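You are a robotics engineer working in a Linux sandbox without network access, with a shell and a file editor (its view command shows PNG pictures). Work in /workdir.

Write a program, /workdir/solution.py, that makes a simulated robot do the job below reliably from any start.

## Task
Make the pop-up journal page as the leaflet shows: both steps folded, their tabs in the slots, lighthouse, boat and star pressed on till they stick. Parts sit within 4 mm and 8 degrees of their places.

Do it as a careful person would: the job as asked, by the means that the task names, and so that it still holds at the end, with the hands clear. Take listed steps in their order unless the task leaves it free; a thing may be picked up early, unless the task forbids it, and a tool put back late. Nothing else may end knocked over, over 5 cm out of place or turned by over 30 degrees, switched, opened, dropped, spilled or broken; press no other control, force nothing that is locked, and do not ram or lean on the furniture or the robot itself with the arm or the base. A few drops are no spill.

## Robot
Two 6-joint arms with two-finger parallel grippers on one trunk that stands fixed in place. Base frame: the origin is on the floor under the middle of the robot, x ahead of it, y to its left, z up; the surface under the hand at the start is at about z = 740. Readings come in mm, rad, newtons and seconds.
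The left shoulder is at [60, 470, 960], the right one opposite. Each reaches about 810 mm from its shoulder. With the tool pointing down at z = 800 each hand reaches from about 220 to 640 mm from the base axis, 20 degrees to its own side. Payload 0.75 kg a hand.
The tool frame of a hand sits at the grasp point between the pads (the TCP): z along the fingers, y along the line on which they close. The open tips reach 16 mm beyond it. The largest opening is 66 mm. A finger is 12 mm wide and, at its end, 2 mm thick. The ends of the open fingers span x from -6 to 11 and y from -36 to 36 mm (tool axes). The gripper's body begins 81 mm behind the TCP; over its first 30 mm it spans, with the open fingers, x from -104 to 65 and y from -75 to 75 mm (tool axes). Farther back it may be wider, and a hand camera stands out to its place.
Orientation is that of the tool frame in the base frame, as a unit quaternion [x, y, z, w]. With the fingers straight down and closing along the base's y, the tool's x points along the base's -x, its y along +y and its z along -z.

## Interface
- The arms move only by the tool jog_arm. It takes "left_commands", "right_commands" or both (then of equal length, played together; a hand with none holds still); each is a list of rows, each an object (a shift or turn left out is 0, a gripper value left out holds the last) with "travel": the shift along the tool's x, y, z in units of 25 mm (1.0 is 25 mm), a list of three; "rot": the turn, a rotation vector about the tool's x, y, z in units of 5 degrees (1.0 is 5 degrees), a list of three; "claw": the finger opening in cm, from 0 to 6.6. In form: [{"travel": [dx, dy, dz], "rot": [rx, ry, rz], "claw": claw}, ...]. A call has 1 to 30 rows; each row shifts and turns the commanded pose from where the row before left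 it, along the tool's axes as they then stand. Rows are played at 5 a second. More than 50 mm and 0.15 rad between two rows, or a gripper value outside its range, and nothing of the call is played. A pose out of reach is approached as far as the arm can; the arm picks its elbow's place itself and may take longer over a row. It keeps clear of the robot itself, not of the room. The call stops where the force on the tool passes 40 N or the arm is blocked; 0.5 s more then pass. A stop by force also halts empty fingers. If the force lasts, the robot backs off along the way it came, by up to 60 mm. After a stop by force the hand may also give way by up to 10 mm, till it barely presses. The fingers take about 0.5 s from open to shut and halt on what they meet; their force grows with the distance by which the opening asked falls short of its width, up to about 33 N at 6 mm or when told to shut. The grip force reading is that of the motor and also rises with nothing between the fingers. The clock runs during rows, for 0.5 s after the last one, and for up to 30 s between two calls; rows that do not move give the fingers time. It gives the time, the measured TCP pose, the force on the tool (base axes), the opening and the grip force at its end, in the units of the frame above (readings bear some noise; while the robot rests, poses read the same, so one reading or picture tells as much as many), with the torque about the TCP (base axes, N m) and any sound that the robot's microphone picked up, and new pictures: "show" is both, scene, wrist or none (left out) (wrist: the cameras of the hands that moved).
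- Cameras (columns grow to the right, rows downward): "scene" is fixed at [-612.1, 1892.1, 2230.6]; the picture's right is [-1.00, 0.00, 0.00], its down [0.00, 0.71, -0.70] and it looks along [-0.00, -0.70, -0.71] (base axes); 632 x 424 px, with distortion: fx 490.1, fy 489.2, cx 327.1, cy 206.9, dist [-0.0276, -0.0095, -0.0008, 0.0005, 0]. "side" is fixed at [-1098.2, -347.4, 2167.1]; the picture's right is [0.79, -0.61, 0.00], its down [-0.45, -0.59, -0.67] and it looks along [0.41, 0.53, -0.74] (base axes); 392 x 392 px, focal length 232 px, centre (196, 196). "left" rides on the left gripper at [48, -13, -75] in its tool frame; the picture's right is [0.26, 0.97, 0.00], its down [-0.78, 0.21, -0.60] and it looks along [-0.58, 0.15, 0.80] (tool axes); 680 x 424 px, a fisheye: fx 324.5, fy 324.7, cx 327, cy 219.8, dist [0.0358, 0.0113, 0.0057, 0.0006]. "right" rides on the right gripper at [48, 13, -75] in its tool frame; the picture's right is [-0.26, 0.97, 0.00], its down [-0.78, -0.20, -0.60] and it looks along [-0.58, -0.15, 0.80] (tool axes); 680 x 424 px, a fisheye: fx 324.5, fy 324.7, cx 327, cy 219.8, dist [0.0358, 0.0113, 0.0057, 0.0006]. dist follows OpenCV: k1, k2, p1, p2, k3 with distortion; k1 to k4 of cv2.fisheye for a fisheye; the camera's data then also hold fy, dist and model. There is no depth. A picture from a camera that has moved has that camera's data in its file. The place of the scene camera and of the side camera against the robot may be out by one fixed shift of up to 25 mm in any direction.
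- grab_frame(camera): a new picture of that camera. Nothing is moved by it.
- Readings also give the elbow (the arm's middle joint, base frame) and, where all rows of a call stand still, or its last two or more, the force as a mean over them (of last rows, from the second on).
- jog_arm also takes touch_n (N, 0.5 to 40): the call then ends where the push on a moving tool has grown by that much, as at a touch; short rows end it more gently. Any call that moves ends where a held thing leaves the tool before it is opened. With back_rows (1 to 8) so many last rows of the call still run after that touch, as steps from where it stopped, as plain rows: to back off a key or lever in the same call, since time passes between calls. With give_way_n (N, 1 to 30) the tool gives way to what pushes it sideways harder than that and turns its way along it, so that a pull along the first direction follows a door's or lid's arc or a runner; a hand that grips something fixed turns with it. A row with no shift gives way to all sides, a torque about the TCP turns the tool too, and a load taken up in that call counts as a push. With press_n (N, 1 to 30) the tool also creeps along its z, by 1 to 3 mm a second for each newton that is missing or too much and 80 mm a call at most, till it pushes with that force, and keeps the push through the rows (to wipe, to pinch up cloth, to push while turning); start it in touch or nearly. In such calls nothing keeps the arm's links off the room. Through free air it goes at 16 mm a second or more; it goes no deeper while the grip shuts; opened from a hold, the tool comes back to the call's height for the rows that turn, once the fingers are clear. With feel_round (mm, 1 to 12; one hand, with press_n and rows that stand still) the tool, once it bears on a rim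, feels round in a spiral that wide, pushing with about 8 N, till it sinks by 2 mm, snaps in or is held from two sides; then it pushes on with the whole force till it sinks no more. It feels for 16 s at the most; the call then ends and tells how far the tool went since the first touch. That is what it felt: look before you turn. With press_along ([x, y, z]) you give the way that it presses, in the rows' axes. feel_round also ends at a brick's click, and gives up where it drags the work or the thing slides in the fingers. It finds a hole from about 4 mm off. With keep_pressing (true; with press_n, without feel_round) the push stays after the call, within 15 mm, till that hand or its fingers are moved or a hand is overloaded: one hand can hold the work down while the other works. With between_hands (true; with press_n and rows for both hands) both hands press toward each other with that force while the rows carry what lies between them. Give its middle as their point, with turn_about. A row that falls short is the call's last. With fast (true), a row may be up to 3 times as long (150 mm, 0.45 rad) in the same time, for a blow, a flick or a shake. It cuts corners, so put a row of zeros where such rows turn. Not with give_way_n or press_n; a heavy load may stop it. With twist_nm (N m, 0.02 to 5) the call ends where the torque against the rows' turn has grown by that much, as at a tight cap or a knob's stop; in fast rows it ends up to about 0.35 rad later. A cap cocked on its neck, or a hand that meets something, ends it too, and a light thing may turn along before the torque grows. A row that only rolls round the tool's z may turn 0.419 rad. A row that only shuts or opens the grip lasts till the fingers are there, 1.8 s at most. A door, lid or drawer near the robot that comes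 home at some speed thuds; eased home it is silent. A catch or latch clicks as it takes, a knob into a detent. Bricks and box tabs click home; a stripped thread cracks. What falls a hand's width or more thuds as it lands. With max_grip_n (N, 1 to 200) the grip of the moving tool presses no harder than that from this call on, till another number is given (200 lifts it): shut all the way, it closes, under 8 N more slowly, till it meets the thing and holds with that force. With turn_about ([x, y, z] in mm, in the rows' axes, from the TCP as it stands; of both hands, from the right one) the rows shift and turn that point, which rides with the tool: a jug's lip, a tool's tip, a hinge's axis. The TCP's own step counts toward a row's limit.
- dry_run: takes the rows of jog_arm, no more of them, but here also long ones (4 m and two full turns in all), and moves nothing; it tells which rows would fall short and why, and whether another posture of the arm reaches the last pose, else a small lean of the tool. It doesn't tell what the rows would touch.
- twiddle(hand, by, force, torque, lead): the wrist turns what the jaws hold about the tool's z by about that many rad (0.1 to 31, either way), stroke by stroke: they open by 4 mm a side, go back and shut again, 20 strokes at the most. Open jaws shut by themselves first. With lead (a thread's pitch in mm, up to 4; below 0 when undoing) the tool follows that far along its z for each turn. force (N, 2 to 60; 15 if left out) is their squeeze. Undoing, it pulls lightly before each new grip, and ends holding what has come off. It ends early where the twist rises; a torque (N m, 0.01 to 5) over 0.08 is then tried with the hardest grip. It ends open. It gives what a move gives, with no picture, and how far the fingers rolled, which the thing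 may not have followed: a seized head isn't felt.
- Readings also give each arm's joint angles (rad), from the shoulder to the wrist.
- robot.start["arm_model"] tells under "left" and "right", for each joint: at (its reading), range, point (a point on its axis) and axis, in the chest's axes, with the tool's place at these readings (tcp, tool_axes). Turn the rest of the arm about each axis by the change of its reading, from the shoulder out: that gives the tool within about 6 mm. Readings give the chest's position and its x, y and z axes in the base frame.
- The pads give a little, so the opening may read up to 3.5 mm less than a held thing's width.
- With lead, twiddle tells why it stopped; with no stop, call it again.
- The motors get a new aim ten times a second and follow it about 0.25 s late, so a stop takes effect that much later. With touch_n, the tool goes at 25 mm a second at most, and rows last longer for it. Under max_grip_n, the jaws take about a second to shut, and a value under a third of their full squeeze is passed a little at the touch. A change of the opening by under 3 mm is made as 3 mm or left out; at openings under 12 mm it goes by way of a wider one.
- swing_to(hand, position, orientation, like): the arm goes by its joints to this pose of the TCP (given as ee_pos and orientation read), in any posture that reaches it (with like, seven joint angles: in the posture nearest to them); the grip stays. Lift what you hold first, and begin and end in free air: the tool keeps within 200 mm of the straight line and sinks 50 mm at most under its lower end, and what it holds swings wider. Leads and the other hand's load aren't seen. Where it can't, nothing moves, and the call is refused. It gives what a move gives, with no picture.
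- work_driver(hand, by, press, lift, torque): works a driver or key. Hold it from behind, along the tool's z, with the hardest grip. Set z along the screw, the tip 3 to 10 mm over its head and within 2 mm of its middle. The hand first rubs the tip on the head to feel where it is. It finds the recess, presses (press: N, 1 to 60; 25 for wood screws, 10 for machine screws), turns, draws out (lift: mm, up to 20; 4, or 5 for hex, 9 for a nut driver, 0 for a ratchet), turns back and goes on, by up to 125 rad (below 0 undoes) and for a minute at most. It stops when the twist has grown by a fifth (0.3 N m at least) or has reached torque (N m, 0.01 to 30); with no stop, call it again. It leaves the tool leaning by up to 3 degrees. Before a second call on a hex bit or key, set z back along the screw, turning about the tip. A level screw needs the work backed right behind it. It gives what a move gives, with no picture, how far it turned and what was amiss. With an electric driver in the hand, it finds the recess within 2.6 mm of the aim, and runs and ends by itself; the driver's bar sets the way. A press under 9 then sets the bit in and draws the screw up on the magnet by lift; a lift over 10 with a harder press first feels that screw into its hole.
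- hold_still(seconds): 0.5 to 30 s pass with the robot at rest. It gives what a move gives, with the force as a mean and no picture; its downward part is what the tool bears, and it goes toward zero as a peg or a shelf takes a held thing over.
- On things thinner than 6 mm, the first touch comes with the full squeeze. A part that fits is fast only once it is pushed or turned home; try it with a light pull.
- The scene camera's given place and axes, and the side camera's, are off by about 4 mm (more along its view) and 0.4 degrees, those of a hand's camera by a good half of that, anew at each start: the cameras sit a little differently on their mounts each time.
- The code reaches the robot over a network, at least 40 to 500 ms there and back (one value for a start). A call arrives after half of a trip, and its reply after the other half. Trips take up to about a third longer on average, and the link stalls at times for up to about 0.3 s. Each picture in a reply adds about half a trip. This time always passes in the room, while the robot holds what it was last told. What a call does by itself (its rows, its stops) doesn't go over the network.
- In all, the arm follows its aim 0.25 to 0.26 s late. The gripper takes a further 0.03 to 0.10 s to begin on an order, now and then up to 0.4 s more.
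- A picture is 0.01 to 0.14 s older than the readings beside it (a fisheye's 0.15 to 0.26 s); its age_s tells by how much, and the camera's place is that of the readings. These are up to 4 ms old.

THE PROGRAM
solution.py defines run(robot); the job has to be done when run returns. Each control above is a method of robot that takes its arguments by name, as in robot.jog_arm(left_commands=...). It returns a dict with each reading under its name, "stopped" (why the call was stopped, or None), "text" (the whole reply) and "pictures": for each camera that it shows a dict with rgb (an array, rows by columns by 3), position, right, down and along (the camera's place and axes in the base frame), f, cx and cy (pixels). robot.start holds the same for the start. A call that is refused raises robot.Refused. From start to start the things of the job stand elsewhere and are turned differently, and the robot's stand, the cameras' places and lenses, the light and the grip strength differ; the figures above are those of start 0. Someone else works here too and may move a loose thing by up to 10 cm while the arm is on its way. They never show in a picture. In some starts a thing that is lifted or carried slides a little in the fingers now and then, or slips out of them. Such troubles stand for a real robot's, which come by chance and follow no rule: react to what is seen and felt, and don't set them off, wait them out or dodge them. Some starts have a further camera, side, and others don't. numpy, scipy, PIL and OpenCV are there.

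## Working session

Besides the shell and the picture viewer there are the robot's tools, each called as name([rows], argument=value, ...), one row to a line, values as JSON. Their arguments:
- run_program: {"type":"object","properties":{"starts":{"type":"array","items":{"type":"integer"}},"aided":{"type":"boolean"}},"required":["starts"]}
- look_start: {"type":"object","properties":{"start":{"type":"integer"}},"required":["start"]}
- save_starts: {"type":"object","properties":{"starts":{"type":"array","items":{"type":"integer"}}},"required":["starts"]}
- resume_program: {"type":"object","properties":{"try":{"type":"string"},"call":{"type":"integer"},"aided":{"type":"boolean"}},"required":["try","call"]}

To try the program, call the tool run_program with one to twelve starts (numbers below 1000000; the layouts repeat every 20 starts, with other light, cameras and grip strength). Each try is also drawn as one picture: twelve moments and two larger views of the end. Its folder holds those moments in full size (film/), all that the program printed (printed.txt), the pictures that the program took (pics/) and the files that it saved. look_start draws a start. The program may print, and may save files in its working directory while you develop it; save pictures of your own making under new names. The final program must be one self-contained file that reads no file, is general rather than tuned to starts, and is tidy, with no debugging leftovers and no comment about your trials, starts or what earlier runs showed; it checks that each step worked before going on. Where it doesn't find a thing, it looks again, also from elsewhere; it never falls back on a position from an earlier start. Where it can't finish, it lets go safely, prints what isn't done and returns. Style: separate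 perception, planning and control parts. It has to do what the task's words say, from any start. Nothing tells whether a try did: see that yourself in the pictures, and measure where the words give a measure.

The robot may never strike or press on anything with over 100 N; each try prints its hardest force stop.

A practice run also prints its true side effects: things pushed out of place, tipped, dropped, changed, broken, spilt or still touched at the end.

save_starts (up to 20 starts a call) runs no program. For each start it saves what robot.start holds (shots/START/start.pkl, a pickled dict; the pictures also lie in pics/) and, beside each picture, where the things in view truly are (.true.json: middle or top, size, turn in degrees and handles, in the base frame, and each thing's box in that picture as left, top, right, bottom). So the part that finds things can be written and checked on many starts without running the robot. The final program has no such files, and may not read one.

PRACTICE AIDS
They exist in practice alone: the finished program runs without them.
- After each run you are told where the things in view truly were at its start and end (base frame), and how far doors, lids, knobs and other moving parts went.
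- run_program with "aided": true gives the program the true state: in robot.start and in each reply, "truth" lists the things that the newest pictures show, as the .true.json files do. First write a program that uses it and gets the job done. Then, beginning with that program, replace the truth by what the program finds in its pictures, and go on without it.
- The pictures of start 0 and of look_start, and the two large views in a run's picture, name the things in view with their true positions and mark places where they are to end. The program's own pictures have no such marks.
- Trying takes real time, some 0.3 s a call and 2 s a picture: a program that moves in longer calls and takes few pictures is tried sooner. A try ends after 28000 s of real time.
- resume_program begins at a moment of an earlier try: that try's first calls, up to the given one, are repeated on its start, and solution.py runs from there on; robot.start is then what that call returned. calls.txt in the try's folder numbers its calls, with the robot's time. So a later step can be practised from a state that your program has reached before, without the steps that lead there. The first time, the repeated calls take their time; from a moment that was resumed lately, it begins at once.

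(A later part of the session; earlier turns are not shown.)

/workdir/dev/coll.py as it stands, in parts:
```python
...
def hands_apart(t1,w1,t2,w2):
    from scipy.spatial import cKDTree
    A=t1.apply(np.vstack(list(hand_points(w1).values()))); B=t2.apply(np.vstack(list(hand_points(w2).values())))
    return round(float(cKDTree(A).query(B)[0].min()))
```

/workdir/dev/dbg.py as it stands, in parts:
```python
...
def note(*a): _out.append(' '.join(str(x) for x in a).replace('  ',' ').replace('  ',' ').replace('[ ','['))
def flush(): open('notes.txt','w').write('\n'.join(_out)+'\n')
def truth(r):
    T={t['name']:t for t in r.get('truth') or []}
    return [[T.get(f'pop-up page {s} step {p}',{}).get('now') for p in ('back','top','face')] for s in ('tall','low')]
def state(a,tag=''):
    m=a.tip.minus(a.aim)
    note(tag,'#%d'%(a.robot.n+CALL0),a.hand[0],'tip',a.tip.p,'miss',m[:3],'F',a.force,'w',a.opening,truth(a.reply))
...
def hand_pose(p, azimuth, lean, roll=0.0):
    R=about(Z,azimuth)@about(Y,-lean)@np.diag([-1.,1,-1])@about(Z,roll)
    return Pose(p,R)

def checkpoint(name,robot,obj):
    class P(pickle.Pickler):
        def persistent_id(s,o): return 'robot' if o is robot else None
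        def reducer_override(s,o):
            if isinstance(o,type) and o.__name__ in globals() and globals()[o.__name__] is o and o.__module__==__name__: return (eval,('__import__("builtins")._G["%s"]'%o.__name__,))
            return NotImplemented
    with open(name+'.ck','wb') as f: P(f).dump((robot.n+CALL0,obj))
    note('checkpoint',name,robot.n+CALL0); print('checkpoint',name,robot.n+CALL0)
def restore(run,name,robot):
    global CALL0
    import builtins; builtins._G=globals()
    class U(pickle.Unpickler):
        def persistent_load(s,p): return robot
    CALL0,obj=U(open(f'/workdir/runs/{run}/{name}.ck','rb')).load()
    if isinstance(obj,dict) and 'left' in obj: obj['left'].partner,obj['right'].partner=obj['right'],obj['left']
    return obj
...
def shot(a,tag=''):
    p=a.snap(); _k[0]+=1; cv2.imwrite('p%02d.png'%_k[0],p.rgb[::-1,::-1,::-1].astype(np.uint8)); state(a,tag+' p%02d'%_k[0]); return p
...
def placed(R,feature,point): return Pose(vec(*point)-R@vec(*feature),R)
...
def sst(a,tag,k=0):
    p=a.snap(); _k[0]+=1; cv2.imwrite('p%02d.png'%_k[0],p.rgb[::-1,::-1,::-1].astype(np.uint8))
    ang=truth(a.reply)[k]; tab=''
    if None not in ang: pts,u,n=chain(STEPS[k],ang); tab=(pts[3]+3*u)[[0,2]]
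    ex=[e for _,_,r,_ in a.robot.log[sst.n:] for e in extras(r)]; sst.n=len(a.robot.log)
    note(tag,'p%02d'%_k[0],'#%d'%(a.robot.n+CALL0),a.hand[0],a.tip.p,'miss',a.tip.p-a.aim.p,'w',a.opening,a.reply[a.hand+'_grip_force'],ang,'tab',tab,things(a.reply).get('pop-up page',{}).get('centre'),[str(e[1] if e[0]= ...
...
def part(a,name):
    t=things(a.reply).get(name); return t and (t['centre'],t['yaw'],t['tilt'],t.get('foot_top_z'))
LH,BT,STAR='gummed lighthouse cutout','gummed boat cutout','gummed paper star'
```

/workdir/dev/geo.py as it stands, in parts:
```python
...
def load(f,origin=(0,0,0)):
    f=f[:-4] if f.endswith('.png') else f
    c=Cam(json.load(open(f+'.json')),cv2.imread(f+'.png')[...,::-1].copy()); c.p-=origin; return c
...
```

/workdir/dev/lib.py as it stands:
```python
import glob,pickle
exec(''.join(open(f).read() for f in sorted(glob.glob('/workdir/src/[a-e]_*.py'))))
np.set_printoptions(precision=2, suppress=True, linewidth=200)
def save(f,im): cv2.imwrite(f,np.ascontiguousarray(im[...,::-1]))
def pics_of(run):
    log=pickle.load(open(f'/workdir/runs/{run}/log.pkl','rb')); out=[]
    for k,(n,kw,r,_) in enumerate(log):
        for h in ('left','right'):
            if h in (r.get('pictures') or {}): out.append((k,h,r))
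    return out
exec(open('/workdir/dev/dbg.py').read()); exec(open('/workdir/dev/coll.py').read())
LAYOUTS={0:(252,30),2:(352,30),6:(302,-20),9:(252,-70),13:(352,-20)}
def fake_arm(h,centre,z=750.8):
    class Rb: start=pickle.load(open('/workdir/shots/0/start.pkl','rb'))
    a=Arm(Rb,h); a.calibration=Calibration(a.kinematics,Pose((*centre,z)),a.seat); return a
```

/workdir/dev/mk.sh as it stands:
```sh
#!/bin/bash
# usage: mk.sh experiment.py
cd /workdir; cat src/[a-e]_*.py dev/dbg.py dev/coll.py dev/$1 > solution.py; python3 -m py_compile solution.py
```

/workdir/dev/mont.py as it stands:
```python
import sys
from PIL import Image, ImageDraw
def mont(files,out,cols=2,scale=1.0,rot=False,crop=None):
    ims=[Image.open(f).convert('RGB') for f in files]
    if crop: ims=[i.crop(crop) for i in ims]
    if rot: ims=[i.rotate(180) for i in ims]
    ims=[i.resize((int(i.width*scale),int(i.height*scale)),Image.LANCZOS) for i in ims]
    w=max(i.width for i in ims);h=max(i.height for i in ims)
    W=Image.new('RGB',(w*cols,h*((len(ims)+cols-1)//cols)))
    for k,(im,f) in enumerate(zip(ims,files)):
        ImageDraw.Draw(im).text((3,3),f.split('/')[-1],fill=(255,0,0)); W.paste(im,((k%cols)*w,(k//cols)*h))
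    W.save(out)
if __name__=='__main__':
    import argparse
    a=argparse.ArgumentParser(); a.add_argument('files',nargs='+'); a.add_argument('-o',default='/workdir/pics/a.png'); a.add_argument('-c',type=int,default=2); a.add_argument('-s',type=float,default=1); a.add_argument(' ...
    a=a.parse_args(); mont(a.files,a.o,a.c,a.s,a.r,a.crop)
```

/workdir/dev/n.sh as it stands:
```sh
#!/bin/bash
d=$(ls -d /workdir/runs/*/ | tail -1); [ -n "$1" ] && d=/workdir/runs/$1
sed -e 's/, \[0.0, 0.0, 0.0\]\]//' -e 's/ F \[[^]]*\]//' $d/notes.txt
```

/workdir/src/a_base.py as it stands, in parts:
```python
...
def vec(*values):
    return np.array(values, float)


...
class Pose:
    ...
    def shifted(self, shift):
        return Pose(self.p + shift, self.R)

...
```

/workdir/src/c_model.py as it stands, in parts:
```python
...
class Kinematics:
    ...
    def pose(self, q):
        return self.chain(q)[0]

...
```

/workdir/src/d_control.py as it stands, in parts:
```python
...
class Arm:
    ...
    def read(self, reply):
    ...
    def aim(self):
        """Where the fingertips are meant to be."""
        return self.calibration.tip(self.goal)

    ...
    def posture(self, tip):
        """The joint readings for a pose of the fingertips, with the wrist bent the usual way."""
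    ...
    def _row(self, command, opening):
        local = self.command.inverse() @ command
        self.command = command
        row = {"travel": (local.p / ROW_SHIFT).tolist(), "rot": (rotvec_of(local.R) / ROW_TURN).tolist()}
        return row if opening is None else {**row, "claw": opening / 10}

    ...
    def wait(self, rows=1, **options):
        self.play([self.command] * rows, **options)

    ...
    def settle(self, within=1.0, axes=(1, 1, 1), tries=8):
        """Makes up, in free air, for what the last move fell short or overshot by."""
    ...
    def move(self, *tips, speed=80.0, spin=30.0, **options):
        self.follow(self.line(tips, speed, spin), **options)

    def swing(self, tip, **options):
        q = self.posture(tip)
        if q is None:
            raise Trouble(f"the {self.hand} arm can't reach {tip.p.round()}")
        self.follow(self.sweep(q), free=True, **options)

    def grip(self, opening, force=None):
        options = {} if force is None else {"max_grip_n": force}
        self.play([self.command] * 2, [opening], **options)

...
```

resume_program(try="024_start0", call=326, aided=true)

```text
start 0: the program ran to its end; ended at 573 s after 45 calls; force stops 0; side effects: popup page is still touched; popup tower is still touched; picture: runs/025_start0/film.png
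truly, at the start (base frame, mm): gummed lighthouse cutout middle [302.0, 250.0, 796.0], turned -90.0 degrees; gummed boat cutout middle [300.0, -190.0, 783.0], turned -90.0 degrees; gummed paper star middle [400.0, 250.0, 779.0], turned -90.0 degrees; pop-up page low step back middle [341.0, -22.0, 750.0], turned to 0.1 degrees (shut 90.0, open 0.0); pop-up page middle [252.0, 30.0, 750.0], turned -90.0 degrees; pop-up page low step top middle [386.0, -22.0, 750.0], turned to 0.0 degrees (shut 90.0, open 0.0); pop-up project board middle [330.0, 30.0, 759.0], turned -90.0 degrees; pop-up page tall step back middle [348.0, 88.0, 750.0], turned to 0.1 degrees (shut 90.0, open 0.0); pop-up page low step face middle [431.0, -22.0, 750.0], turned to 0.0 degrees (shut 90.0, open 0.0); pop-up page tall step top middle [393.0, 88.0, 750.0], turned to 0.0 degrees (shut 90.0, open 0.0); pop-up page tall step face middle [438.0, 88.0, 750.0], turned to 0.0 degrees (shut 90.0, open 0.0); cotton cloth middle [498.0, 569.0, 759.0], its own corners [[570.0, 681.0, 755.0], [473.0, 645.0, 741.0], [364.0, 637.0, 741.0], [544.0, 463.0, 741.0]], 31% lying open; pop-up leaflet middle [613.0, 28.0, 873.0], turned -90.0 degrees
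truly, at the end (base frame, mm): gummed lighthouse cutout middle [294.0, 91.0, 853.0], turned -88.0 degrees; gummed boat cutout middle [301.0, -188.0, 783.0], turned -90.0 degrees; gummed paper star middle [401.0, 252.0, 779.0], turned -90.0 degrees; pop-up page middle [253.0, 33.0, 750.0], turned -90.0 degrees; pop-up page tall step face middle [283.0, 91.0, 822.0], turned to 46.4 degrees (shut 90.0, open 0.0); pop-up project board middle [331.0, 32.0, 759.0], turned -90.0 degrees; pop-up page low step back middle [342.0, -19.0, 750.0], turned to 0.0 degrees (shut 90.0, open 0.0); pop-up page tall step top middle [323.0, 91.0, 812.0], turned to 65.6 degrees (shut 90.0, open 0.0); pop-up page tall step back middle [330.0, 91.0, 775.0], turned to 73.7 degrees (shut 90.0, open 0.0); pop-up page low step top middle [387.0, -18.0, 750.0], turned to 0.0 degrees (shut 90.0, open 0.0); pop-up page low step face middle [432.0, -18.0, 750.0], turned to -0.0 degrees (shut 90.0, open 0.0); pop-up leaflet middle [613.0, 28.0, 873.0], turned -90.0 degrees
truly, parts that move: pop-up page low step back turns from 90 (shut) to 0 (open) degrees: 0.1 at the start, -0 to 0.1 on the way, 0 at the end; pop-up page low step top turns from 90 (shut) to 0 (open) degrees: 0 at the start, 0 to 0 on the way, 0 at the end; pop-up page tall step back turns from 90 (shut) to 0 (open) degrees: 0.1 at the start, 0.1 to 86.4 on the way, 73.7 at the end; pop-up page low step face turns from 90 (shut) to 0 (open) degrees: 0 at the start, 0 to 0 on the way, -0 at the end; pop-up page tall step top turns from 90 (shut) to 0 (open) degrees: 0 at the start, 0 to 101.6 on the way, 65.6 at the end; pop-up page tall step face turns from 90 (shut) to 0 (open) degrees: 0 at the start, 0 to 90.7 on the way,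 46.4 at the end
checkpoint astride 336
checkpoint sq3 341
checkpoint sq6 346
checkpoint sq10 351
checkpoint pressed 371
```

```bash
cd /workdir && dev/n.sh
```

```text
upright p01 #328 l [38. 60.9 62.5] miss [0. -0.1 0.5] w 24.0 0.1 [86.3, 92.9, 87.1] tab [31.9 -1.4] [253.0, 33.0, 750.0] 
  ([280.0, 90.0, 798.0], -87.0, 92, [751.0, 845.0]) [-2.5 3.2 0.6]
wide p02 #330 l [54.9 61. 63.3] miss [-0.1 -0. 1.3] w 59.6 0.1 [86.3, 92.9, 87.1] tab [31.9 -1.4] [253.0, 33.0, 750.0] 
  ([279.0, 90.0, 798.0], -87.0, 93, [751.0, 845.0]) [-1.5 3. 0.4]
down p03 #332 l [60.5 50.1 48. ] miss [7.5 -10.9 21. ] w 59.6 0.0 [86.3, 92.9, 87.1] tab [31.9 -1.4] [253.0, 32.0, 750.0] 
  ([285.0, 90.0, 798.0], -87.0, 86, [751.0, 845.0]) [-1.7 7.2 20.6]
 p04 #334 r tip [29.8 -18.7 3.7] miss [4.8 2.6 0.5] w 66.0 [[86.3, 92.9, 87.1], [0.1, 0.0, 0.0]]
close p05 #336 l [58.8 50.1 47.7] miss [8.3 -10.9 20.7] w 47.6 0.1 [84.7, 92.9, 87.1] tab [31.9 -0.3] [253.0, 32.0, 750.0] 
  ([287.0, 90.0, 798.0], -90.0, 85, [751.0, 845.0]) [2.4 -1.5 11.1]
checkpoint astride 336
squeeze3 p06 #339 l [58.5 50.4 47.7] miss [8. -10.6 20.7] w 44.4 2.3 [81.0, 95.0, 72.6] tab [20.9 3.8] [253.0, 32.0, 750.0] 
  ([289.0, 90.0, 800.0], -90.0, 69, [756.0, 844.0]) [2.7 -2.4 11.7]
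 open p07 #341 l [58.2 50.4 47.6] miss [7.7 -10.6 20.6] w 54.4 0.1 [79.6, 91.8, 58.0] tab [7.3 15.7] [253.0, 32.0, 750.0] 
  ([290.0, 90.0, 804.0], -90.0, 49, [768.0, 840.0]) [1.8 -0.7 11.6]
checkpoint sq3 341
squeeze6 p08 #344 l [57.2 50.6 47.8] miss [6.7 -10.4 20.8] w 41.6 4.0 [83.5, 91.4, 90.7] tab [34. 1.3] [253.0, 32.0, 750.0] 
  ([288.0, 90.0, 800.0], -90.0, 86, [753.0, 847.0]) [1. 0.1 12.6]
 open p09 #346 l [57.1 50.6 47.8] miss [6.6 -10.4 20.8] w 54.0 0.1 [80.5, 90.8, 58.4] tab [6.7 15.7] [253.0, 32.0, 750.0] 
  ([289.0, 90.0, 804.0], -90.0, 50, [768.0, 841.0]) [1.6 -0.3 11.7]
checkpoint sq6 346
squeeze10 p10 #349 l [57. 50.7 47.8] miss [6.5 -10.3 20.8] w 42.4 8.9 [83.1, 96.0, 75.9] tab [24.5 0.1] [253.0, 33.0, 750.0] 
  ([288.0, 90.0, 798.0], -90.0, 75, [752.0, 843.0]) [1.9 -0.8 11.3]
 open p11 #351 l [57. 50.7 47.8] miss [6.5 -10.3 20.8] w 54.4 0.8 [81.5, 91.0, 57.7] tab [6.1 14.8] [253.0, 33.0, 750.0] 
  ([288.0, 90.0, 804.0], -90.0, 50, [767.0, 840.0]) [1.7 -1.3 12.3]
checkpoint sq10 351
squeeze15 p12 #354 l [56.9 50.8 47.8] miss [6.4 -10.2 20.8] w 42.0 12.8 [83.3, 99.8, 62.8] tab [16.5 0.3] [253.0, 33.0, 750.0] 
  ([287.0, 90.0, 795.0], -90.0, 66, [752.0, 839.0]) [1.6 -0.2 11.8]
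 open p13 #356 l [56.9 50.8 47.8] miss [6.4 -10.2 20.8] w 54.0 0.3 [83.1, 92.5, 55.5] tab [5.1 12.4] [253.0, 33.0, 750.0] 
  ([286.0, 90.0, 802.0], -90.0, 51, [764.0, 839.0]) [1.8 0.5 10.7]
squeeze22 p14 #359 l [56.8 50.8 47.8] miss [6.3 -10.2 20.8] w 42.0 20.1 [83.2, 96.5, 73.6] tab [22.9 0.2] [253.0, 33.0, 750.0] 
  ([287.0, 90.0, 797.0], -90.0, 73, [752.0, 843.0]) [0.2 1.5 12.3]
 open p15 #361 l [56.8 50.9 47.9] miss [6.3 -10.1 20.9] w 54.0 0.4 [82.0, 91.4, 57.2] tab [5.8 14. ] [253.0, 33.0, 750.0] 
  ([287.0, 90.0, 803.0], -90.0, 51, [766.0, 840.0]) [1.1 0.8 11.4]
squeeze40 p16 #364 l [57.3 51. 47.8] miss [6.8 -10. 20.8] w 40.8 32.8 [83.0, 101.6, 58.8] tab [14.7 0.3] [253.0, 33.0, 750.0] 
  ([287.0, 90.0, 795.0], -90.0, 63, [752.0, 837.0]) [1.8 -0.6 12.9]
 open p17 #366 l [57.2 51. 47.8] miss [6.7 -10. 20.8] w 54.0 0.4 [82.8, 93.6, 54.0] tab [4.8 12.2] [253.0, 33.0, 750.0] 
  ([286.0, 90.0, 801.0], -90.0, 50, [764.0, 838.0]) [1.5 -1.4 12.4]
 p18 #368 r tip [29.3 -18.2 3.9] miss [4.3 3.2 0.6] w 66.0 [[82.8, 93.6, 54.0], [0.1, 0.0, -0.0]]
up p19 #370 l [48.1 61.4 111. ] miss [-2.4 0.4 1. ] w 54.0 0.0 [73.7, 65.6, 46.4] tab [3. 68.5] [253.0, 33.0, 750.0] 
  ([294.0, 91.0, 853.0], -88.0, 42, [821.0, 885.0]) [-0.7 -0.3 -2.9]
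 p20 #371 r tip [29.3 -18.1 4.1] miss [4.3 3.3 0.8] w 66.0 [[73.7, 65.6, 46.4], [0.0, 0.0, -0.0]]
checkpoint pressed 371
```

```bash
cd /workdir && cat > dev/c2.py <<'EOF'
exec(open('/workdir/dev/lib.py').read())
print(hands_apart(hand_pose((60,50,48),-90,10),60,hand_pose((29.8,-18.7,3.7),90,42),66))
EOF
python3 dev/c2.py; cat > dev/e20.py <<'EOF'
def body(robot):
    arms=restore('024_start0','sheared',robot); L,R=arms['left'],arms['right']
    def st(tag): sst(L,tag); note('       ',part(L,LH),L.force)
    def at(x,z,y=61): return hand_pose((x,y,z),-90,10)
    R.move(R.aim.shifted((0,0,15)),speed=15); R.move(hand_pose((40,-110,30),90,45),free=True)
    L.move(at(38,62),speed=15); st('upright')
    ws=(30,36,42,48,54,60)
    L.move(*[at(25+w/2,62) for w in ws],speed=20,opening=ws); st('wide')
    L.move(at(54,40),at(52,27),speed=20); st('down'); shot(R)
    checkpoint('astride',robot,arms)
    L.move(at(51,27),at(50,27),at(49,27),speed=10,opening=(56,52,48)); st('close')
    for f in (3,6,10,15,22,40):
        L.grip(0,f); L.wait(10); st('squeeze%d'%f)
        L.grip(54); st('   open')
        if f in (3,6,10): checkpoint('sq%d'%f,robot,arms)
    shot(R)
    L.move(at(50.5,110),speed=30); st('up'); shot(R)
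    checkpoint('pressed',robot,arms)
EOF
dev/mk.sh e20.py
```

```text
3
```

resume_program(try="024_start0", call=326, aided=true)

```text
start 0: the program ran to its end; ended at 577 s after 47 calls; force stops 0; side effects: none; picture: runs/026_start0/film.png
truly, at the start (base frame, mm): gummed lighthouse cutout middle [302.0, 250.0, 796.0], turned -90.0 degrees; gummed boat cutout middle [300.0, -190.0, 783.0], turned -90.0 degrees; gummed paper star middle [400.0, 250.0, 779.0], turned -90.0 degrees; pop-up page low step back middle [341.0, -22.0, 750.0], turned to 0.1 degrees (shut 90.0, open 0.0); pop-up page middle [252.0, 30.0, 750.0], turned -90.0 degrees; pop-up page low step top middle [386.0, -22.0, 750.0], turned to 0.0 degrees (shut 90.0, open 0.0); pop-up project board middle [330.0, 30.0, 759.0], turned -90.0 degrees; pop-up page tall step back middle [348.0, 88.0, 750.0], turned to 0.1 degrees (shut 90.0, open 0.0); pop-up page low step face middle [431.0, -22.0, 750.0], turned to 0.0 degrees (shut 90.0, open 0.0); pop-up page tall step top middle [393.0, 88.0, 750.0], turned to 0.0 degrees (shut 90.0, open 0.0); pop-up page tall step face middle [438.0, 88.0, 750.0], turned to 0.0 degrees (shut 90.0, open 0.0); cotton cloth middle [498.0, 569.0, 759.0], its own corners [[570.0, 681.0, 755.0], [473.0, 645.0, 741.0], [364.0, 637.0, 741.0], [544.0, 463.0, 741.0]], 31% lying open; pop-up leaflet middle [613.0, 28.0, 873.0], turned -90.0 degrees
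truly, at the end (base frame, mm): gummed lighthouse cutout middle [280.0, 88.0, 798.0], turned -89.0 degrees; gummed boat cutout middle [301.0, -189.0, 783.0], turned -90.0 degrees; gummed paper star middle [401.0, 251.0, 779.0], turned -90.0 degrees; pop-up page tall step top middle [301.0, 90.0, 802.0], turned to 91.2 degrees (shut 90.0, open 0.0); pop-up page low step back middle [339.0, -19.0, 750.0], turned to 0.2 degrees (shut 90.0, open 0.0); pop-up page tall step back middle [319.0, 90.0, 776.0], turned to 87.5 degrees (shut 90.0, open 0.0); pop-up page tall step face middle [281.0, 89.0, 777.0], turned to 90.0 degrees (shut 90.0, open 0.0); pop-up page low step top middle [384.0, -18.0, 750.0], turned to 0.1 degrees (shut 90.0, open 0.0); pop-up page middle [249.0, 30.0, 750.0], turned -89.0 degrees; pop-up project board middle [331.0, 31.0, 759.0], turned -90.0 degrees; pop-up page low step face middle [429.0, -17.0, 750.0], turned to -0.0 degrees (shut 90.0, open 0.0); pop-up leaflet middle [613.0, 28.0, 873.0], turned -90.0 degrees
truly, parts that move: pop-up page low step back turns from 90 (shut) to 0 (open) degrees: 0.1 at the start, -0 to 0.2 on the way, 0.2 at the end; pop-up page low step top turns from 90 (shut) to 0 (open) degrees: 0 at the start, 0 to 0.1 on the way, 0.1 at the end; pop-up page tall step back turns from 90 (shut) to 0 (open) degrees: 0.1 at the start, 0.1 to 87.5 on the way, 87.5 at the end; pop-up page low step face turns from 90 (shut) to 0 (open) degrees: 0 at the start, 0 to 0 on the way, -0 at the end; pop-up page tall step top turns from 90 (shut) to 0 (open) degrees: 0 at the start, 0 to 92.9 on the way, 91.2 at the end; pop-up page tall step face turns from 90 (shut) to 0 (open) degrees: 0 at the start, 0 to 90.1 on the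 way, 90 at the end
checkpoint astride 336
checkpoint sq3 343
checkpoint sq6 348
checkpoint sq10 353
checkpoint pressed 373
```

```bash
cd /workdir && dev/n.sh
```

```text
upright p01 #330 l [36.9 60.2 63.1] miss [-1.1 -0.8 1.1] w 24.0 0.1 [86.3, 92.9, 87.1] tab [31.9 -1.4] [253.0, 32.0, 750.0] 
  ([279.0, 89.0, 798.0], -87.0, 92, [751.0, 845.0]) [-2. 3.3 0. ]
wide p02 #332 l [54.3 60.6 63.9] miss [-0.7 -0.4 1.9] w 59.6 0.1 [86.3, 92.9, 87.1] tab [31.9 -1.4] [253.0, 32.0, 750.0] 
  ([279.0, 89.0, 798.0], -87.0, 92, [751.0, 845.0]) [-1. 3.9 1. ]
down p03 #334 l [51. 61.5 26.5] miss [-1. 0.5 -0.5] w 59.6 0.0 [86.3, 92.9, 87.1] tab [31.9 -1.4] [253.0, 32.0, 750.0] 
  ([274.0, 89.0, 798.0], -87.0, 98, [751.0, 844.0]) [0.4 -0.5 0.8]
 p04 #336 r tip [39. -112.5 28.6] miss [-1. -2.5 -1.4] w 66.0 [[86.3, 92.9, 87.1], [-0.0, 0.0, 0.0]]
checkpoint astride 336
close p05 #338 l [48.9 60.9 26.4] miss [-0.1 -0.1 -0.6] w 47.6 0.1 [86.3, 92.9, 87.1] tab [31.9 -1.4] [252.0, 31.0, 750.0] 
  ([284.0, 89.0, 798.0], -89.0, 84, [751.0, 845.0]) [2.3 -3.4 -2.2]
squeeze3 p06 #341 l [47.7 61. 27.1] miss [-1.3 -0. 0.1] w 42.0 3.4 [86.4, 92.8, 87.4] tab [32.1 -1.4] [249.0, 31.0, 750.0] 
  ([280.0, 89.0, 799.0], -89.0, 87, [752.0, 846.0]) [1.9 -1.3 -1.2]
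 open p07 #343 l [47.7 61. 27.2] miss [-1.3 -0. 0.3] w 54.0 0.0 [86.4, 92.8, 87.4] tab [32.1 -1.4] [249.0, 31.0, 750.0] 
  ([280.0, 89.0, 798.0], -89.0, 87, [751.0, 845.0]) [1.5 -1.4 -1.5]
checkpoint sq3 343
squeeze6 p08 #346 l [47.4 61.1 27.9] miss [-1.6 0.1 0.9] w 41.2 5.9 [86.3, 92.8, 88.4] tab [33. -1.4] [248.0, 31.0, 750.0] 
  ([280.0, 89.0, 799.0], -89.0, 87, [752.0, 846.0]) [1. -0.9 -0.2]
 open p09 #348 l [47.3 61.1 28. ] miss [-1.7 0.1 1. ] w 54.4 0.1 [86.3, 92.8, 88.4] tab [33. -1.4] [248.0, 31.0, 750.0] 
  ([280.0, 89.0, 798.0], -89.0, 87, [751.0, 845.0]) [0.8 -1.4 -0.3]
checkpoint sq6 348
squeeze10 p10 #351 l [47.4 60.8 28.6] miss [-1.6 -0.2 1.6] w 41.2 8.9 [86.3, 92.8, 88.4] tab [33. -1.4] [248.0, 31.0, 750.0] 
  ([280.0, 89.0, 798.0], -89.0, 87, [751.0, 845.0]) [1.4 -1.5 -0.8]
 open p11 #353 l [47.4 60.8 28.7] miss [-1.6 -0.2 1.7] w 54.4 0.2 [86.3, 92.7, 88.4] tab [33. -1.3] [248.0, 31.0, 750.0] 
  ([280.0, 89.0, 798.0], -89.0, 87, [751.0, 845.0]) [0.6 -2.3 -1. ]
checkpoint sq10 353
squeeze15 p12 #356 l [47.3 60.7 29.2] miss [-1.7 -0.3 2.2] w 41.2 15.9 [86.3, 92.7, 88.5] tab [33. -1.3] [248.0, 31.0, 750.0] 
  ([280.0, 89.0, 798.0], -89.0, 88, [751.0, 845.0]) [0.8 -0.4 -0.8]
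 open p13 #358 l [47.8 59.8 29.3] miss [-1.2 -1.2 2.3] w 54.0 0.0 [86.3, 92.7, 88.5] tab [33. -1.3] [248.0, 31.0, 750.0] 
  ([280.0, 89.0, 798.0], -89.0, 87, [751.0, 845.0]) [1.3 -1.5 0. ]
squeeze22 p14 #361 l [47. 60.6 29.2] miss [-2. -0.4 2.2] w 40.8 19.8 [86.5, 92.6, 88.7] tab [33.1 -1.4] [248.0, 30.0, 750.0] 
  ([279.0, 88.0, 798.0], -89.0, 88, [751.0, 845.0]) [0.2 -1. 0.2]
 open p15 #363 l [47.3 60.1 29.3] miss [-1.7 -0.9 2.3] w 54.0 0.0 [86.5, 92.6, 88.6] tab [33.1 -1.4] [248.0, 30.0, 750.0] 
  ([279.0, 88.0, 798.0], -89.0, 88, [751.0, 845.0]) [1.4 -1.5 -1.2]
squeeze40 p16 #366 l [47.4 60. 30.1] miss [-1.6 -1. 3.1] w 40.8 33.4 [87.5, 91.2, 90.1] tab [33.2 -1.1] [248.0, 30.0, 750.0] 
  ([279.0, 88.0, 799.0], -89.0, 89, [752.0, 846.0]) [0. -1.9 -0.9]
 open p17 #368 l [48. 60.6 29.9] miss [-1. -0.4 2.9] w 53.6 0.0 [87.5, 91.2, 90.0] tab [33.1 -1.1] [249.0, 30.0, 750.0] 
  ([280.0, 88.0, 798.0], -89.0, 89, [751.0, 845.0]) [0. 0.6 0.2]
 p18 #370 r tip [39.6 -112.5 31.3] miss [-0.4 -2.5 1.3] w 66.0 [[87.5, 91.2, 90.0], [0.2, 0.1, -0.0]]
up p19 #372 l [52. 60.6 111. ] miss [1.5 -0.4 1. ] w 53.6 0.2 [87.5, 91.2, 90.0] tab [33.1 -1.1] [249.0, 30.0, 750.0] 
  ([280.0, 88.0, 798.0], -89.0, 89, [751.0, 845.0]) [-0.2 1.1 -2.7]
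 p20 #373 r tip [39.6 -112.5 31.3] miss [-0.4 -2.5 1.3] w 66.0 [[87.5, 91.2, 90.0], [0.2, 0.1, -0.0]]
checkpoint pressed 373
```

```bash
cd /workdir && cat > dev/e21.py <<'EOF'
def dry(a,tips,tag):
    keep=a.command,a.goal,a.push,a.ways.copy()
    q=a.posture(tips)
    if q is None: note(tag,'no posture'); return
    c=a.kinematics.pose(q); row=a._row(c,None)
    r=a.robot.dry_run(**{a.hand+'_commands':[row]}); note(tag,q,r['text'][:230].replace('\n',' '))
    a.command,a.goal,a.push,a.ways=keep
def body(robot):
    arms=restore('026_start0','pressed',robot); L,R=arms['left'],arms['right']
    def st(tag): sst(L,tag); note('       ',part(L,STAR),L.force)
    L.move(hand_pose((52,100,140),-90,10)); L.swing(hand_pose((130,220,90),0,20)); st('look')
    L.swing(hand_pose((148,230,60),-90,45)); st('look')
    L.swing(hand_pose((148,220,120),-22.5,0)); L.swing(hand_pose((-10,70,140),-22.5,0)); st('over')
    for az in (-22.5,22.5,-67.5):
        for lean in (0,-8): dry(L,hand_pose((-30,62,0),az,lean),'%s %s'%(az,lean))
    L.swing(hand_pose((149,221,70),-22.5,0),opening=62); L.settle(); st('over')
    L.move(hand_pose((149,221,25),-22.5,0),speed=25,free=True); L.settle(); st('round')
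    checkpoint('round',robot,arms)
    for f in (1,2,4,8,40):
        L.grip(0,f); L.wait(8); st('grip%d'%f)
    L.grip(62); st('open')
    L.move(hand_pose((149,221,70),-22.5,0)); st('up')
EOF
dev/mk.sh e21.py
```

```text
(no output)
```

resume_program(try="026_start0", call=373, aided=true)

```text
start 0: the program ran to its end; ended at 639 s after 42 calls; force stops 0; side effects: none; picture: runs/027_start0/film.png
truly, at the start (base frame, mm): gummed lighthouse cutout middle [302.0, 250.0, 796.0], turned -90.0 degrees; gummed boat cutout middle [300.0, -190.0, 783.0], turned -90.0 degrees; gummed paper star middle [400.0, 250.0, 779.0], turned -90.0 degrees; pop-up page low step back middle [341.0, -22.0, 750.0], turned to 0.1 degrees (shut 90.0, open 0.0); pop-up page middle [252.0, 30.0, 750.0], turned -90.0 degrees; pop-up page low step top middle [386.0, -22.0, 750.0], turned to 0.0 degrees (shut 90.0, open 0.0); pop-up project board middle [330.0, 30.0, 759.0], turned -90.0 degrees; pop-up page tall step back middle [348.0, 88.0, 750.0], turned to 0.1 degrees (shut 90.0, open 0.0); pop-up page low step face middle [431.0, -22.0, 750.0], turned to 0.0 degrees (shut 90.0, open 0.0); pop-up page tall step top middle [393.0, 88.0, 750.0], turned to 0.0 degrees (shut 90.0, open 0.0); pop-up page tall step face middle [438.0, 88.0, 750.0], turned to 0.0 degrees (shut 90.0, open 0.0); cotton cloth middle [498.0, 569.0, 759.0], its own corners [[570.0, 681.0, 755.0], [473.0, 645.0, 741.0], [364.0, 637.0, 741.0], [544.0, 463.0, 741.0]], 31% lying open; pop-up leaflet middle [613.0, 28.0, 873.0], turned -90.0 degrees
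truly, at the end (base frame, mm): gummed lighthouse cutout middle [280.0, 88.0, 798.0], turned -89.0 degrees; gummed boat cutout middle [301.0, -188.0, 783.0], turned -90.0 degrees; gummed paper star middle [401.0, 251.0, 779.0], turned -90.0 degrees; pop-up page low step back middle [339.0, -19.0, 750.0], turned to 0.2 degrees (shut 90.0, open 0.0); pop-up page low step top middle [384.0, -18.0, 750.0], turned to 0.1 degrees (shut 90.0, open 0.0); pop-up page middle [249.0, 30.0, 750.0], turned -89.0 degrees; pop-up project board middle [331.0, 32.0, 759.0], turned -90.0 degrees; pop-up page low step face middle [429.0, -17.0, 750.0], turned to -0.0 degrees (shut 90.0, open 0.0); pop-up page tall step top middle [301.0, 90.0, 802.0], turned to 91.2 degrees (shut 90.0, open 0.0); pop-up page tall step face middle [281.0, 89.0, 777.0], turned to 89.9 degrees (shut 90.0, open 0.0); pop-up page tall step back middle [319.0, 90.0, 776.0], turned to 87.5 degrees (shut 90.0, open 0.0); pop-up leaflet middle [613.0, 28.0, 873.0], turned -90.0 degrees; cotton cloth middle [498.0, 569.0, 759.0], its own corners [[570.0, 681.0, 755.0], [473.0, 645.0, 741.0], [364.0, 637.0, 741.0], [544.0, 463.0, 741.0]], 31% lying open
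truly, parts that move: pop-up page low step back turns from 90 (shut) to 0 (open) degrees: 0.1 at the start, -0 to 0.2 on the way, 0.2 at the end; pop-up page low step top turns from 90 (shut) to 0 (open) degrees: 0 at the start, 0 to 0.1 on the way, 0.1 at the end; pop-up page tall step back turns from 90 (shut) to 0 (open) degrees: 0.1 at the start, 0.1 to 87.5 on the way, 87.5 at the end; pop-up page low step face turns from 90 (shut) to 0 (open) degrees: 0 at the start, 0 to 0 on the way, -0 at the end; pop-up page tall step top turns from 90 (shut) to 0 (open) degrees: 0 at the start, 0 to 92.9 on the way, 91.2 at the end; pop-up page tall step face turns from 90 (shut) to 0 (open) degrees: 0 at the start, 0 to 90.1 on the way, 89.9 at the end
checkpoint round 396
```

```bash
cd /workdir && dev/n.sh; d=$(ls -d runs/*/ | tail -1); python3 dev/mont.py $d/p01.png $d/p02.png $d/p03.png $d/p04.png $d/p06.png $d/p10.png -c 2
```

```text
look p01 #376 l [131.7 220.1 91.1] miss [1.7 0.1 1.1] w 53.6 0.0 [87.5, 91.2, 90.0] tab [33.1 -1.1] [249.0, 30.0, 750.0] 
  ([401.0, 251.0, 779.0], -90.0, 0, [778.0, 780.0]) [2.1 -2.4 -0.6]
look p02 #378 l [144.5 234. 58.4] miss [-3.5 4. -1.6] w 53.6 0.0 [87.5, 91.2, 90.0] tab [33.1 -1.1] [249.0, 30.0, 750.0] 
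  ([401.0, 251.0, 779.0], -90.0, 0, [778.0, 780.0]) [-1.2 -0.4 1.2]
over p03 #381 l [-10.1 67.1 143.4] miss [-0.1 -2.9 3.4] w 53.6 0.0 [87.5, 91.2, 90.0] tab [33.1 -1.1] [249.0, 30.0, 750.0] 
  ([401.0, 251.0, 779.0], -90.0, 0, [778.0, 780.0]) [0.3 1. -1.1]
-22.5 0 [1.2 0.6 1.8 0. 0.8 0.7] every row is in reach
-22.5 -8 [1.1 0.6 1.7 0.1 0.9 0.6] every row is in reach
22.5 0 [1.2 0.5 1.8 0. 0.8 1.5] every row is in reach
22.5 -8 [1.1 0.6 1.8 0.2 0.8 1.3] every row is in reach
-67.5 0 [1.2 0.6 1.8 0. 0.8 -0. ] left hand would fall short: row 1 (row 1: the arm would meet the robot's body; short by 40.0 mm and 0.192 rad; no clear posture reaches the last pose from here; it does with the tool turned by [-0.087, 0.244, 0.0] rad about the ba
-67.5 -8 [1.2 0.6 1.7 0. 1. -0. ] left hand would fall short: row 1 (row 1: the arm would meet the robot's body; short by 34.0 mm and 0.175 rad; no clear posture reaches the last pose from here; it does with the tool turned by [-0.087, 0.244, 0.035] rad about the 
over p04 #392 l [149.4 221.4 69.8] miss [0.4 0.4 -0.2] w 61.6 0.0 [87.5, 91.2, 90.0] tab [33.1 -1.1] [249.0, 30.0, 750.0] 
  ([401.0, 251.0, 779.0], -90.0, 0, [778.0, 780.0]) [2.9 -1.4 -2. ]
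round p05 #396 l [149.4 221.7 24.8] miss [0.4 0.7 -0.2] w 61.6 0.2 [87.5, 91.2, 90.0] tab [33.1 -1.1] [249.0, 30.0, 750.0] 
  ([401.0, 251.0, 779.0], -90.0, 0, [778.0, 780.0]) [3.3 -1.9 -0.9]
checkpoint round 396
grip1 p06 #399 l [149. 221.5 25. ] miss [0. 0.5 0. ] w 49.2 2.4 [87.5, 91.2, 89.9] tab [33. -1.1] [249.0, 30.0, 750.0] 
  ([401.0, 251.0, 779.0], -90.0, 0, [778.0, 780.0]) [2. -2.1 0.9]
grip2 p07 #402 l [149.1 221.4 25.6] miss [0.1 0.4 0.6] w 49.2 2.4 [87.5, 91.2, 89.9] tab [33. -1.1] [249.0, 30.0, 750.0] 
  ([401.0, 251.0, 779.0], -90.0, 0, [778.0, 781.0]) [0.6 -2.6 0.7]
grip4 p08 #405 l [149.1 221.4 25.9] miss [0.1 0.4 0.9] w 49.2 3.0 [87.5, 91.2, 89.9] tab [33. -1.1] [249.0, 30.0, 750.0] 
  ([401.0, 251.0, 780.0], -90.0, 0, [778.0, 781.0]) [1.3 -1.4 0.1]
grip8 p09 #408 l [149. 221.3 25.8] miss [0. 0.3 0.8] w 49.2 9.0 [87.5, 91.2, 89.9] tab [33. -1.1] [249.0, 30.0, 750.0] 
  ([401.0, 251.0, 780.0], -90.0, 0, [778.0, 781.0]) [1. -2.6 0.5]
grip40 p10 #411 l [149.3 221.4 26. ] miss [0.3 0.4 1. ] w 48.8 32.5 [87.5, 91.2, 89.9] tab [33. -1.1] [249.0, 30.0, 750.0] 
  ([401.0, 251.0, 780.0], -90.0, 0, [778.0, 782.0]) [1.4 -2.2 0.3]
open p11 #413 l [148.1 222.6 26.4] miss [-0.9 1.6 1.4] w 62.0 0.0 [87.5, 91.2, 89.9] tab [33. -1.1] [249.0, 30.0, 750.0] 
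  ([401.0, 251.0, 779.0], -90.0, 0, [778.0, 780.0]) [0.1 -0.1 -0.3]
up p12 #415 l [150.1 220.7 69.5] miss [1.1 -0.3 -0.5] w 62.0 0.0 [87.5, 91.2, 89.9] tab [33. -1.1] [249.0, 30.0, 750.0] 
  ([401.0, 251.0, 779.0], -90.0, 0, [778.0, 780.0]) [-0.7 -0.1 -2.4]
```

View /workdir/pics/a.png

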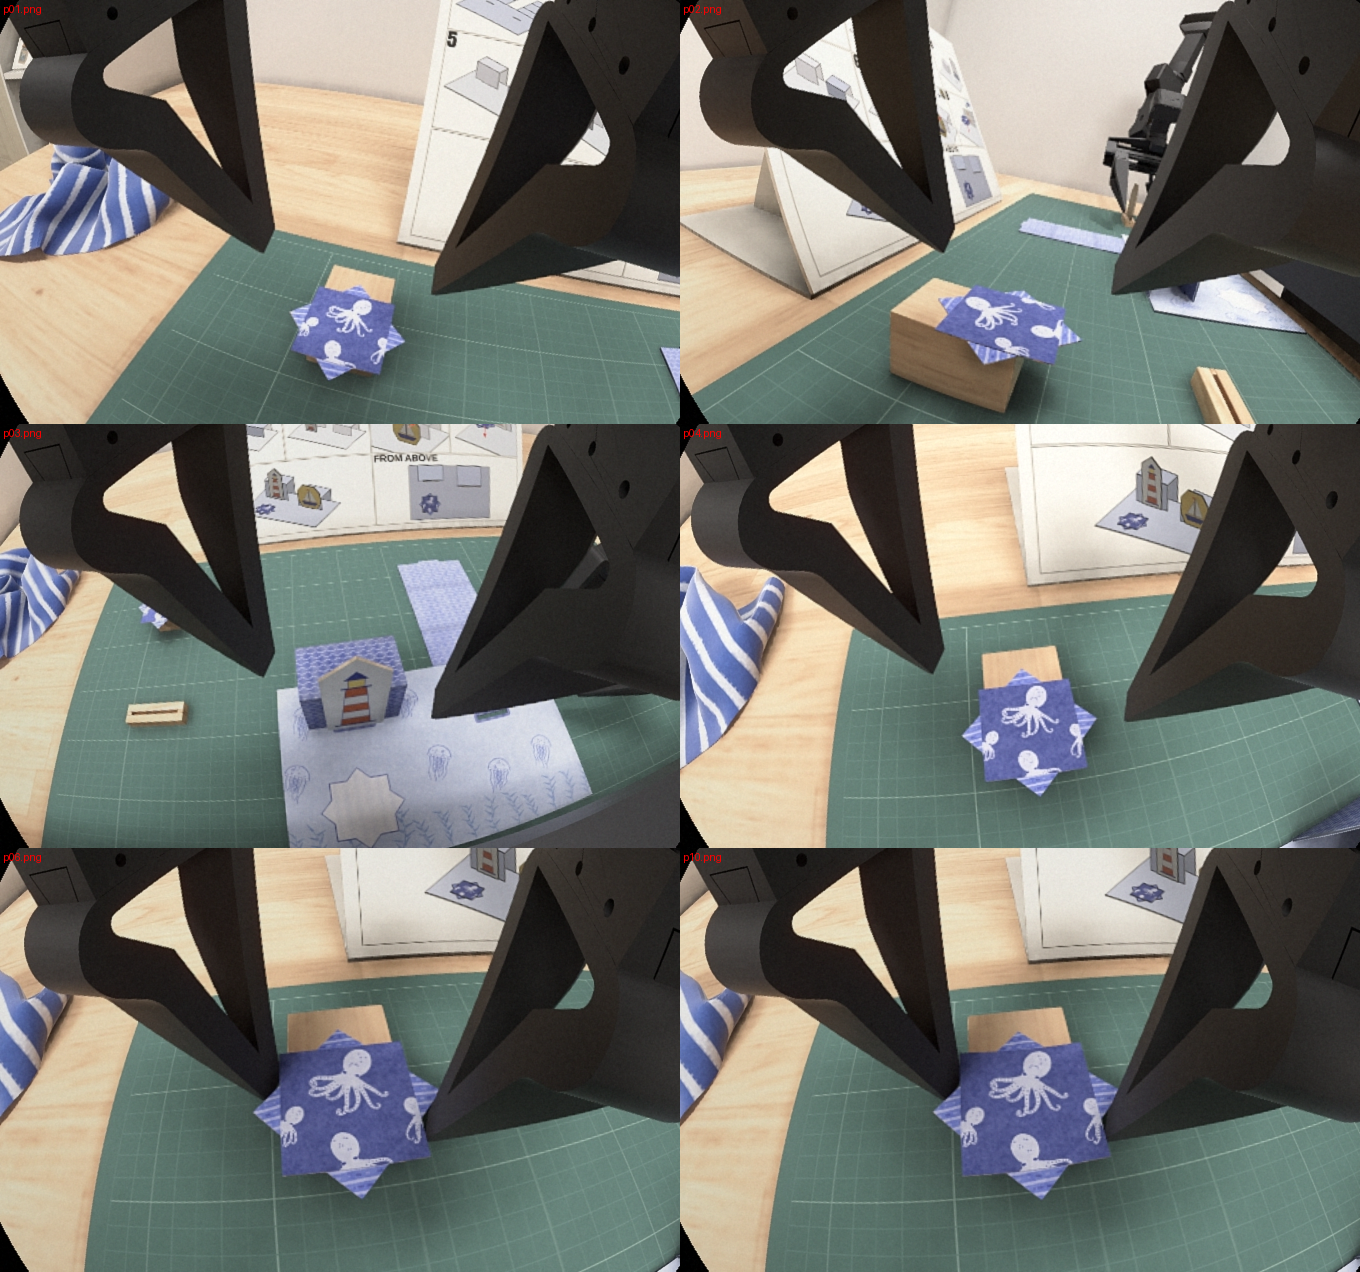

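```bash
cd /workdir && python3 - <<'EOF'
import json,glob
for s in range(20):
    T={}
    for f in glob.glob(f'/workdir/shots/{s}/pics/*.true.json'):
        t=json.load(open(f))
        for x in (t if isinstance(t,list) else t['things']): T[x['name']]=x
    c=T['pop-up page']['centre']
    print(s,c[:2],[(n,[int(x['centre'][0]-c[0]),int(x['centre'][1]-c[1])],[int(v) for v in x.get('size',[])],int((x.get('foot_top_z') or [0,x.get('top_z',0)])[1]-751)) for n,x in T.items() if not n.startswith(('pop-up','gummed'))])
EOF
```

```text
0 [252.0, 30.0] [('cotton cloth', [246, 539], [], 55)]
1 [252.0, 30.0] [('cotton cloth', [246, 539], [], 55)]
2 [352.0, 30.0] []
3 [252.0, 30.0] []
4 [252.0, 30.0] [('cotton cloth', [246, 539], [], 55)]
5 [252.0, 30.0] [('cotton cloth', [246, 539], [], 55)]
6 [302.0, -20.0] []
7 [352.0, 30.0] [('cotton cloth', [246, 539], [], 55)]
8 [252.0, 30.0] [('cotton cloth', [246, 539], [], 55)]
9 [252.0, -70.0] []
10 [252.0, 30.0] [('cotton cloth', [246, 539], [], 55)]
11 [302.0, 30.0] []
12 [252.0, -20.0] [('cotton cloth', [246, 539], [], 55)]
13 [352.0, -20.0] []
14 [252.0, 30.0] [('cotton cloth', [246, 539], [], 55)]
15 [302.0, -20.0] [('cotton cloth', [246, 539], [], 55)]
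16 [302.0, 30.0] [('cotton cloth', [246, 539], [], 55)]
17 [252.0, 30.0] []
18 [302.0, -20.0] [('cotton cloth', [246, 539], [], 55)]
19 [352.0, 30.0] [('cotton cloth', [246, 539], [], 55)]
```

```bash
cd /workdir && cat > dev/e22.py <<'EOF'
def body(robot):
    arms=restore('026_start0','pressed',robot); L,R=arms['left'],arms['right']
    def st(tag): sst(L,tag); note('       ',part(L,STAR),L.force)
    def ori(p): return hand_pose((0,0,0),-90,90-p,-90).R
    L.move(hand_pose((52,100,140),-90,10)); L.swing(hand_pose((130,220,120),0,10))
    T=vec(149,250.5,28.3); p=32
    L.swing(placed(ori(p),(0,2,40),T+(0,0,30)),opening=14); st('near')
    L.move(placed(ori(p),(0,2,15),T),speed=30,free=True); L.settle(); st('before')
    L.move(placed(ori(p),(0,2,-9),T),speed=20,free=True); L.settle(); st('round')
    checkpoint('round',robot,arms)
    L.grip(0,4); L.wait(6); st('shut')
    for a in (10,20,32):
        L.move(placed(ori(p),(0,0,-9),T+46*vec(0,math.cos(math.radians(a))-1,math.sin(math.radians(a)))),speed=15); st('arc')
    L.grip(0,15); L.move(L.aim.shifted((0,0,30)),speed=30); st('up')
    C=vec(-33,61.5,0)
    def held(p,z): return placed(ori(p),(0,0,49),C+(0,-29,z))
    L.move(held(45,40).shifted((0,150,30)),held(45,25),free=True); L.settle(); st('over'); 
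    R.swing(hand_pose((-10,-40,60),60,30)); shot(R)
    checkpoint('over',robot,arms)
EOF
dev/mk.sh e22.py
```

```text
(no output)
```

resume_program(try="026_start0", call=373, aided=true)

```text
start 0: the program ran to its end; ended at 634 s after 37 calls; force stops 0; side effects: popup star is still touched; picture: runs/028_start0/film.png
truly, at the start (base frame, mm): gummed lighthouse cutout middle [302.0, 250.0, 796.0], turned -90.0 degrees; gummed boat cutout middle [300.0, -190.0, 783.0], turned -90.0 degrees; gummed paper star middle [400.0, 250.0, 779.0], turned -90.0 degrees; pop-up page low step back middle [341.0, -22.0, 750.0], turned to 0.1 degrees (shut 90.0, open 0.0); pop-up page middle [252.0, 30.0, 750.0], turned -90.0 degrees; pop-up page low step top middle [386.0, -22.0, 750.0], turned to 0.0 degrees (shut 90.0, open 0.0); pop-up project board middle [330.0, 30.0, 759.0], turned -90.0 degrees; pop-up page tall step back middle [348.0, 88.0, 750.0], turned to 0.1 degrees (shut 90.0, open 0.0); pop-up page low step face middle [431.0, -22.0, 750.0], turned to 0.0 degrees (shut 90.0, open 0.0); pop-up page tall step top middle [393.0, 88.0, 750.0], turned to 0.0 degrees (shut 90.0, open 0.0); pop-up page tall step face middle [438.0, 88.0, 750.0], turned to 0.0 degrees (shut 90.0, open 0.0); cotton cloth middle [498.0, 569.0, 759.0], its own corners [[570.0, 681.0, 755.0], [473.0, 645.0, 741.0], [364.0, 637.0, 741.0], [544.0, 463.0, 741.0]], 31% lying open; pop-up leaflet middle [613.0, 28.0, 873.0], turned -90.0 degrees
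truly, at the end (base frame, mm): gummed lighthouse cutout middle [280.0, 88.0, 798.0], turned -89.0 degrees; gummed boat cutout middle [301.0, -189.0, 783.0], turned -90.0 degrees; gummed paper star middle [219.0, 84.0, 797.0], turned -90.0 degrees; pop-up page tall step face middle [281.0, 89.0, 777.0], turned to 89.9 degrees (shut 90.0, open 0.0); pop-up page tall step top middle [301.0, 90.0, 802.0], turned to 91.2 degrees (shut 90.0, open 0.0); pop-up page tall step back middle [319.0, 90.0, 776.0], turned to 87.5 degrees (shut 90.0, open 0.0); pop-up page middle [249.0, 30.0, 750.0], turned -89.0 degrees; pop-up page low step back middle [339.0, -20.0, 750.0], turned to 0.2 degrees (shut 90.0, open 0.0); pop-up project board middle [331.0, 31.0, 759.0], turned -90.0 degrees; pop-up page low step top middle [384.0, -18.0, 750.0], turned to 0.1 degrees (shut 90.0, open 0.0); pop-up page low step face middle [429.0, -17.0, 750.0], turned to -0.0 degrees (shut 90.0, open 0.0); pop-up leaflet middle [613.0, 28.0, 873.0], turned -90.0 degrees
truly, parts that move: pop-up page low step back turns from 90 (shut) to 0 (open) degrees: 0.1 at the start, 0.1 to 0.2 on the way, 0.2 at the end; pop-up page low step top turns from 90 (shut) to 0 (open) degrees: 0 at the start, 0 to 0.1 on the way, 0.1 at the end; pop-up page tall step back turns from 90 (shut) to 0 (open) degrees: 0.1 at the start, 0.1 to 87.5 on the way, 87.5 at the end; pop-up page low step face turns from 90 (shut) to 0 (open) degrees: 0 at the start, 0 to 0 on the way, -0 at the end; pop-up page tall step top turns from 90 (shut) to 0 (open) degrees: 0 at the start, 0 to 91.2 on the way, 91.2 at the end; pop-up page tall step face turns from 90 (shut) to 0 (open) degrees: 0 at the start, 0 to 90 on the way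, 89.9 at the end
checkpoint round 388
^^^^^^^^^^
  File "solution.py", line 717, in swing
    self.follow(self.sweep(q), free=True, **options)
    ~~~~~~~~~~~^^^^^^^^^^^^^^^^^^^^^^^^^^^^^^^^^^^^^
  File "solution.py", line 690, in follow
    self.play(commands + commands[-1:], np.atleast_1d(opening).tolist(), **options)
    ~~~~~~~~~^^^^^^^^^^^^^^^^^^^^^^^^^^^^^^^^^^^^^^^^^^^^^^^^^^^^^^^^^^^^^^^^^^^^^^
  File "solution.py", line 672, in play
    raise Trouble(f"the {self.hand} arm was stopped: {reason}")
<run_path>.Trouble: the right arm was stopped: row 6 (row 6: the arm would meet the robot's body; short by 6.0 mm and 0.07 rad)
```

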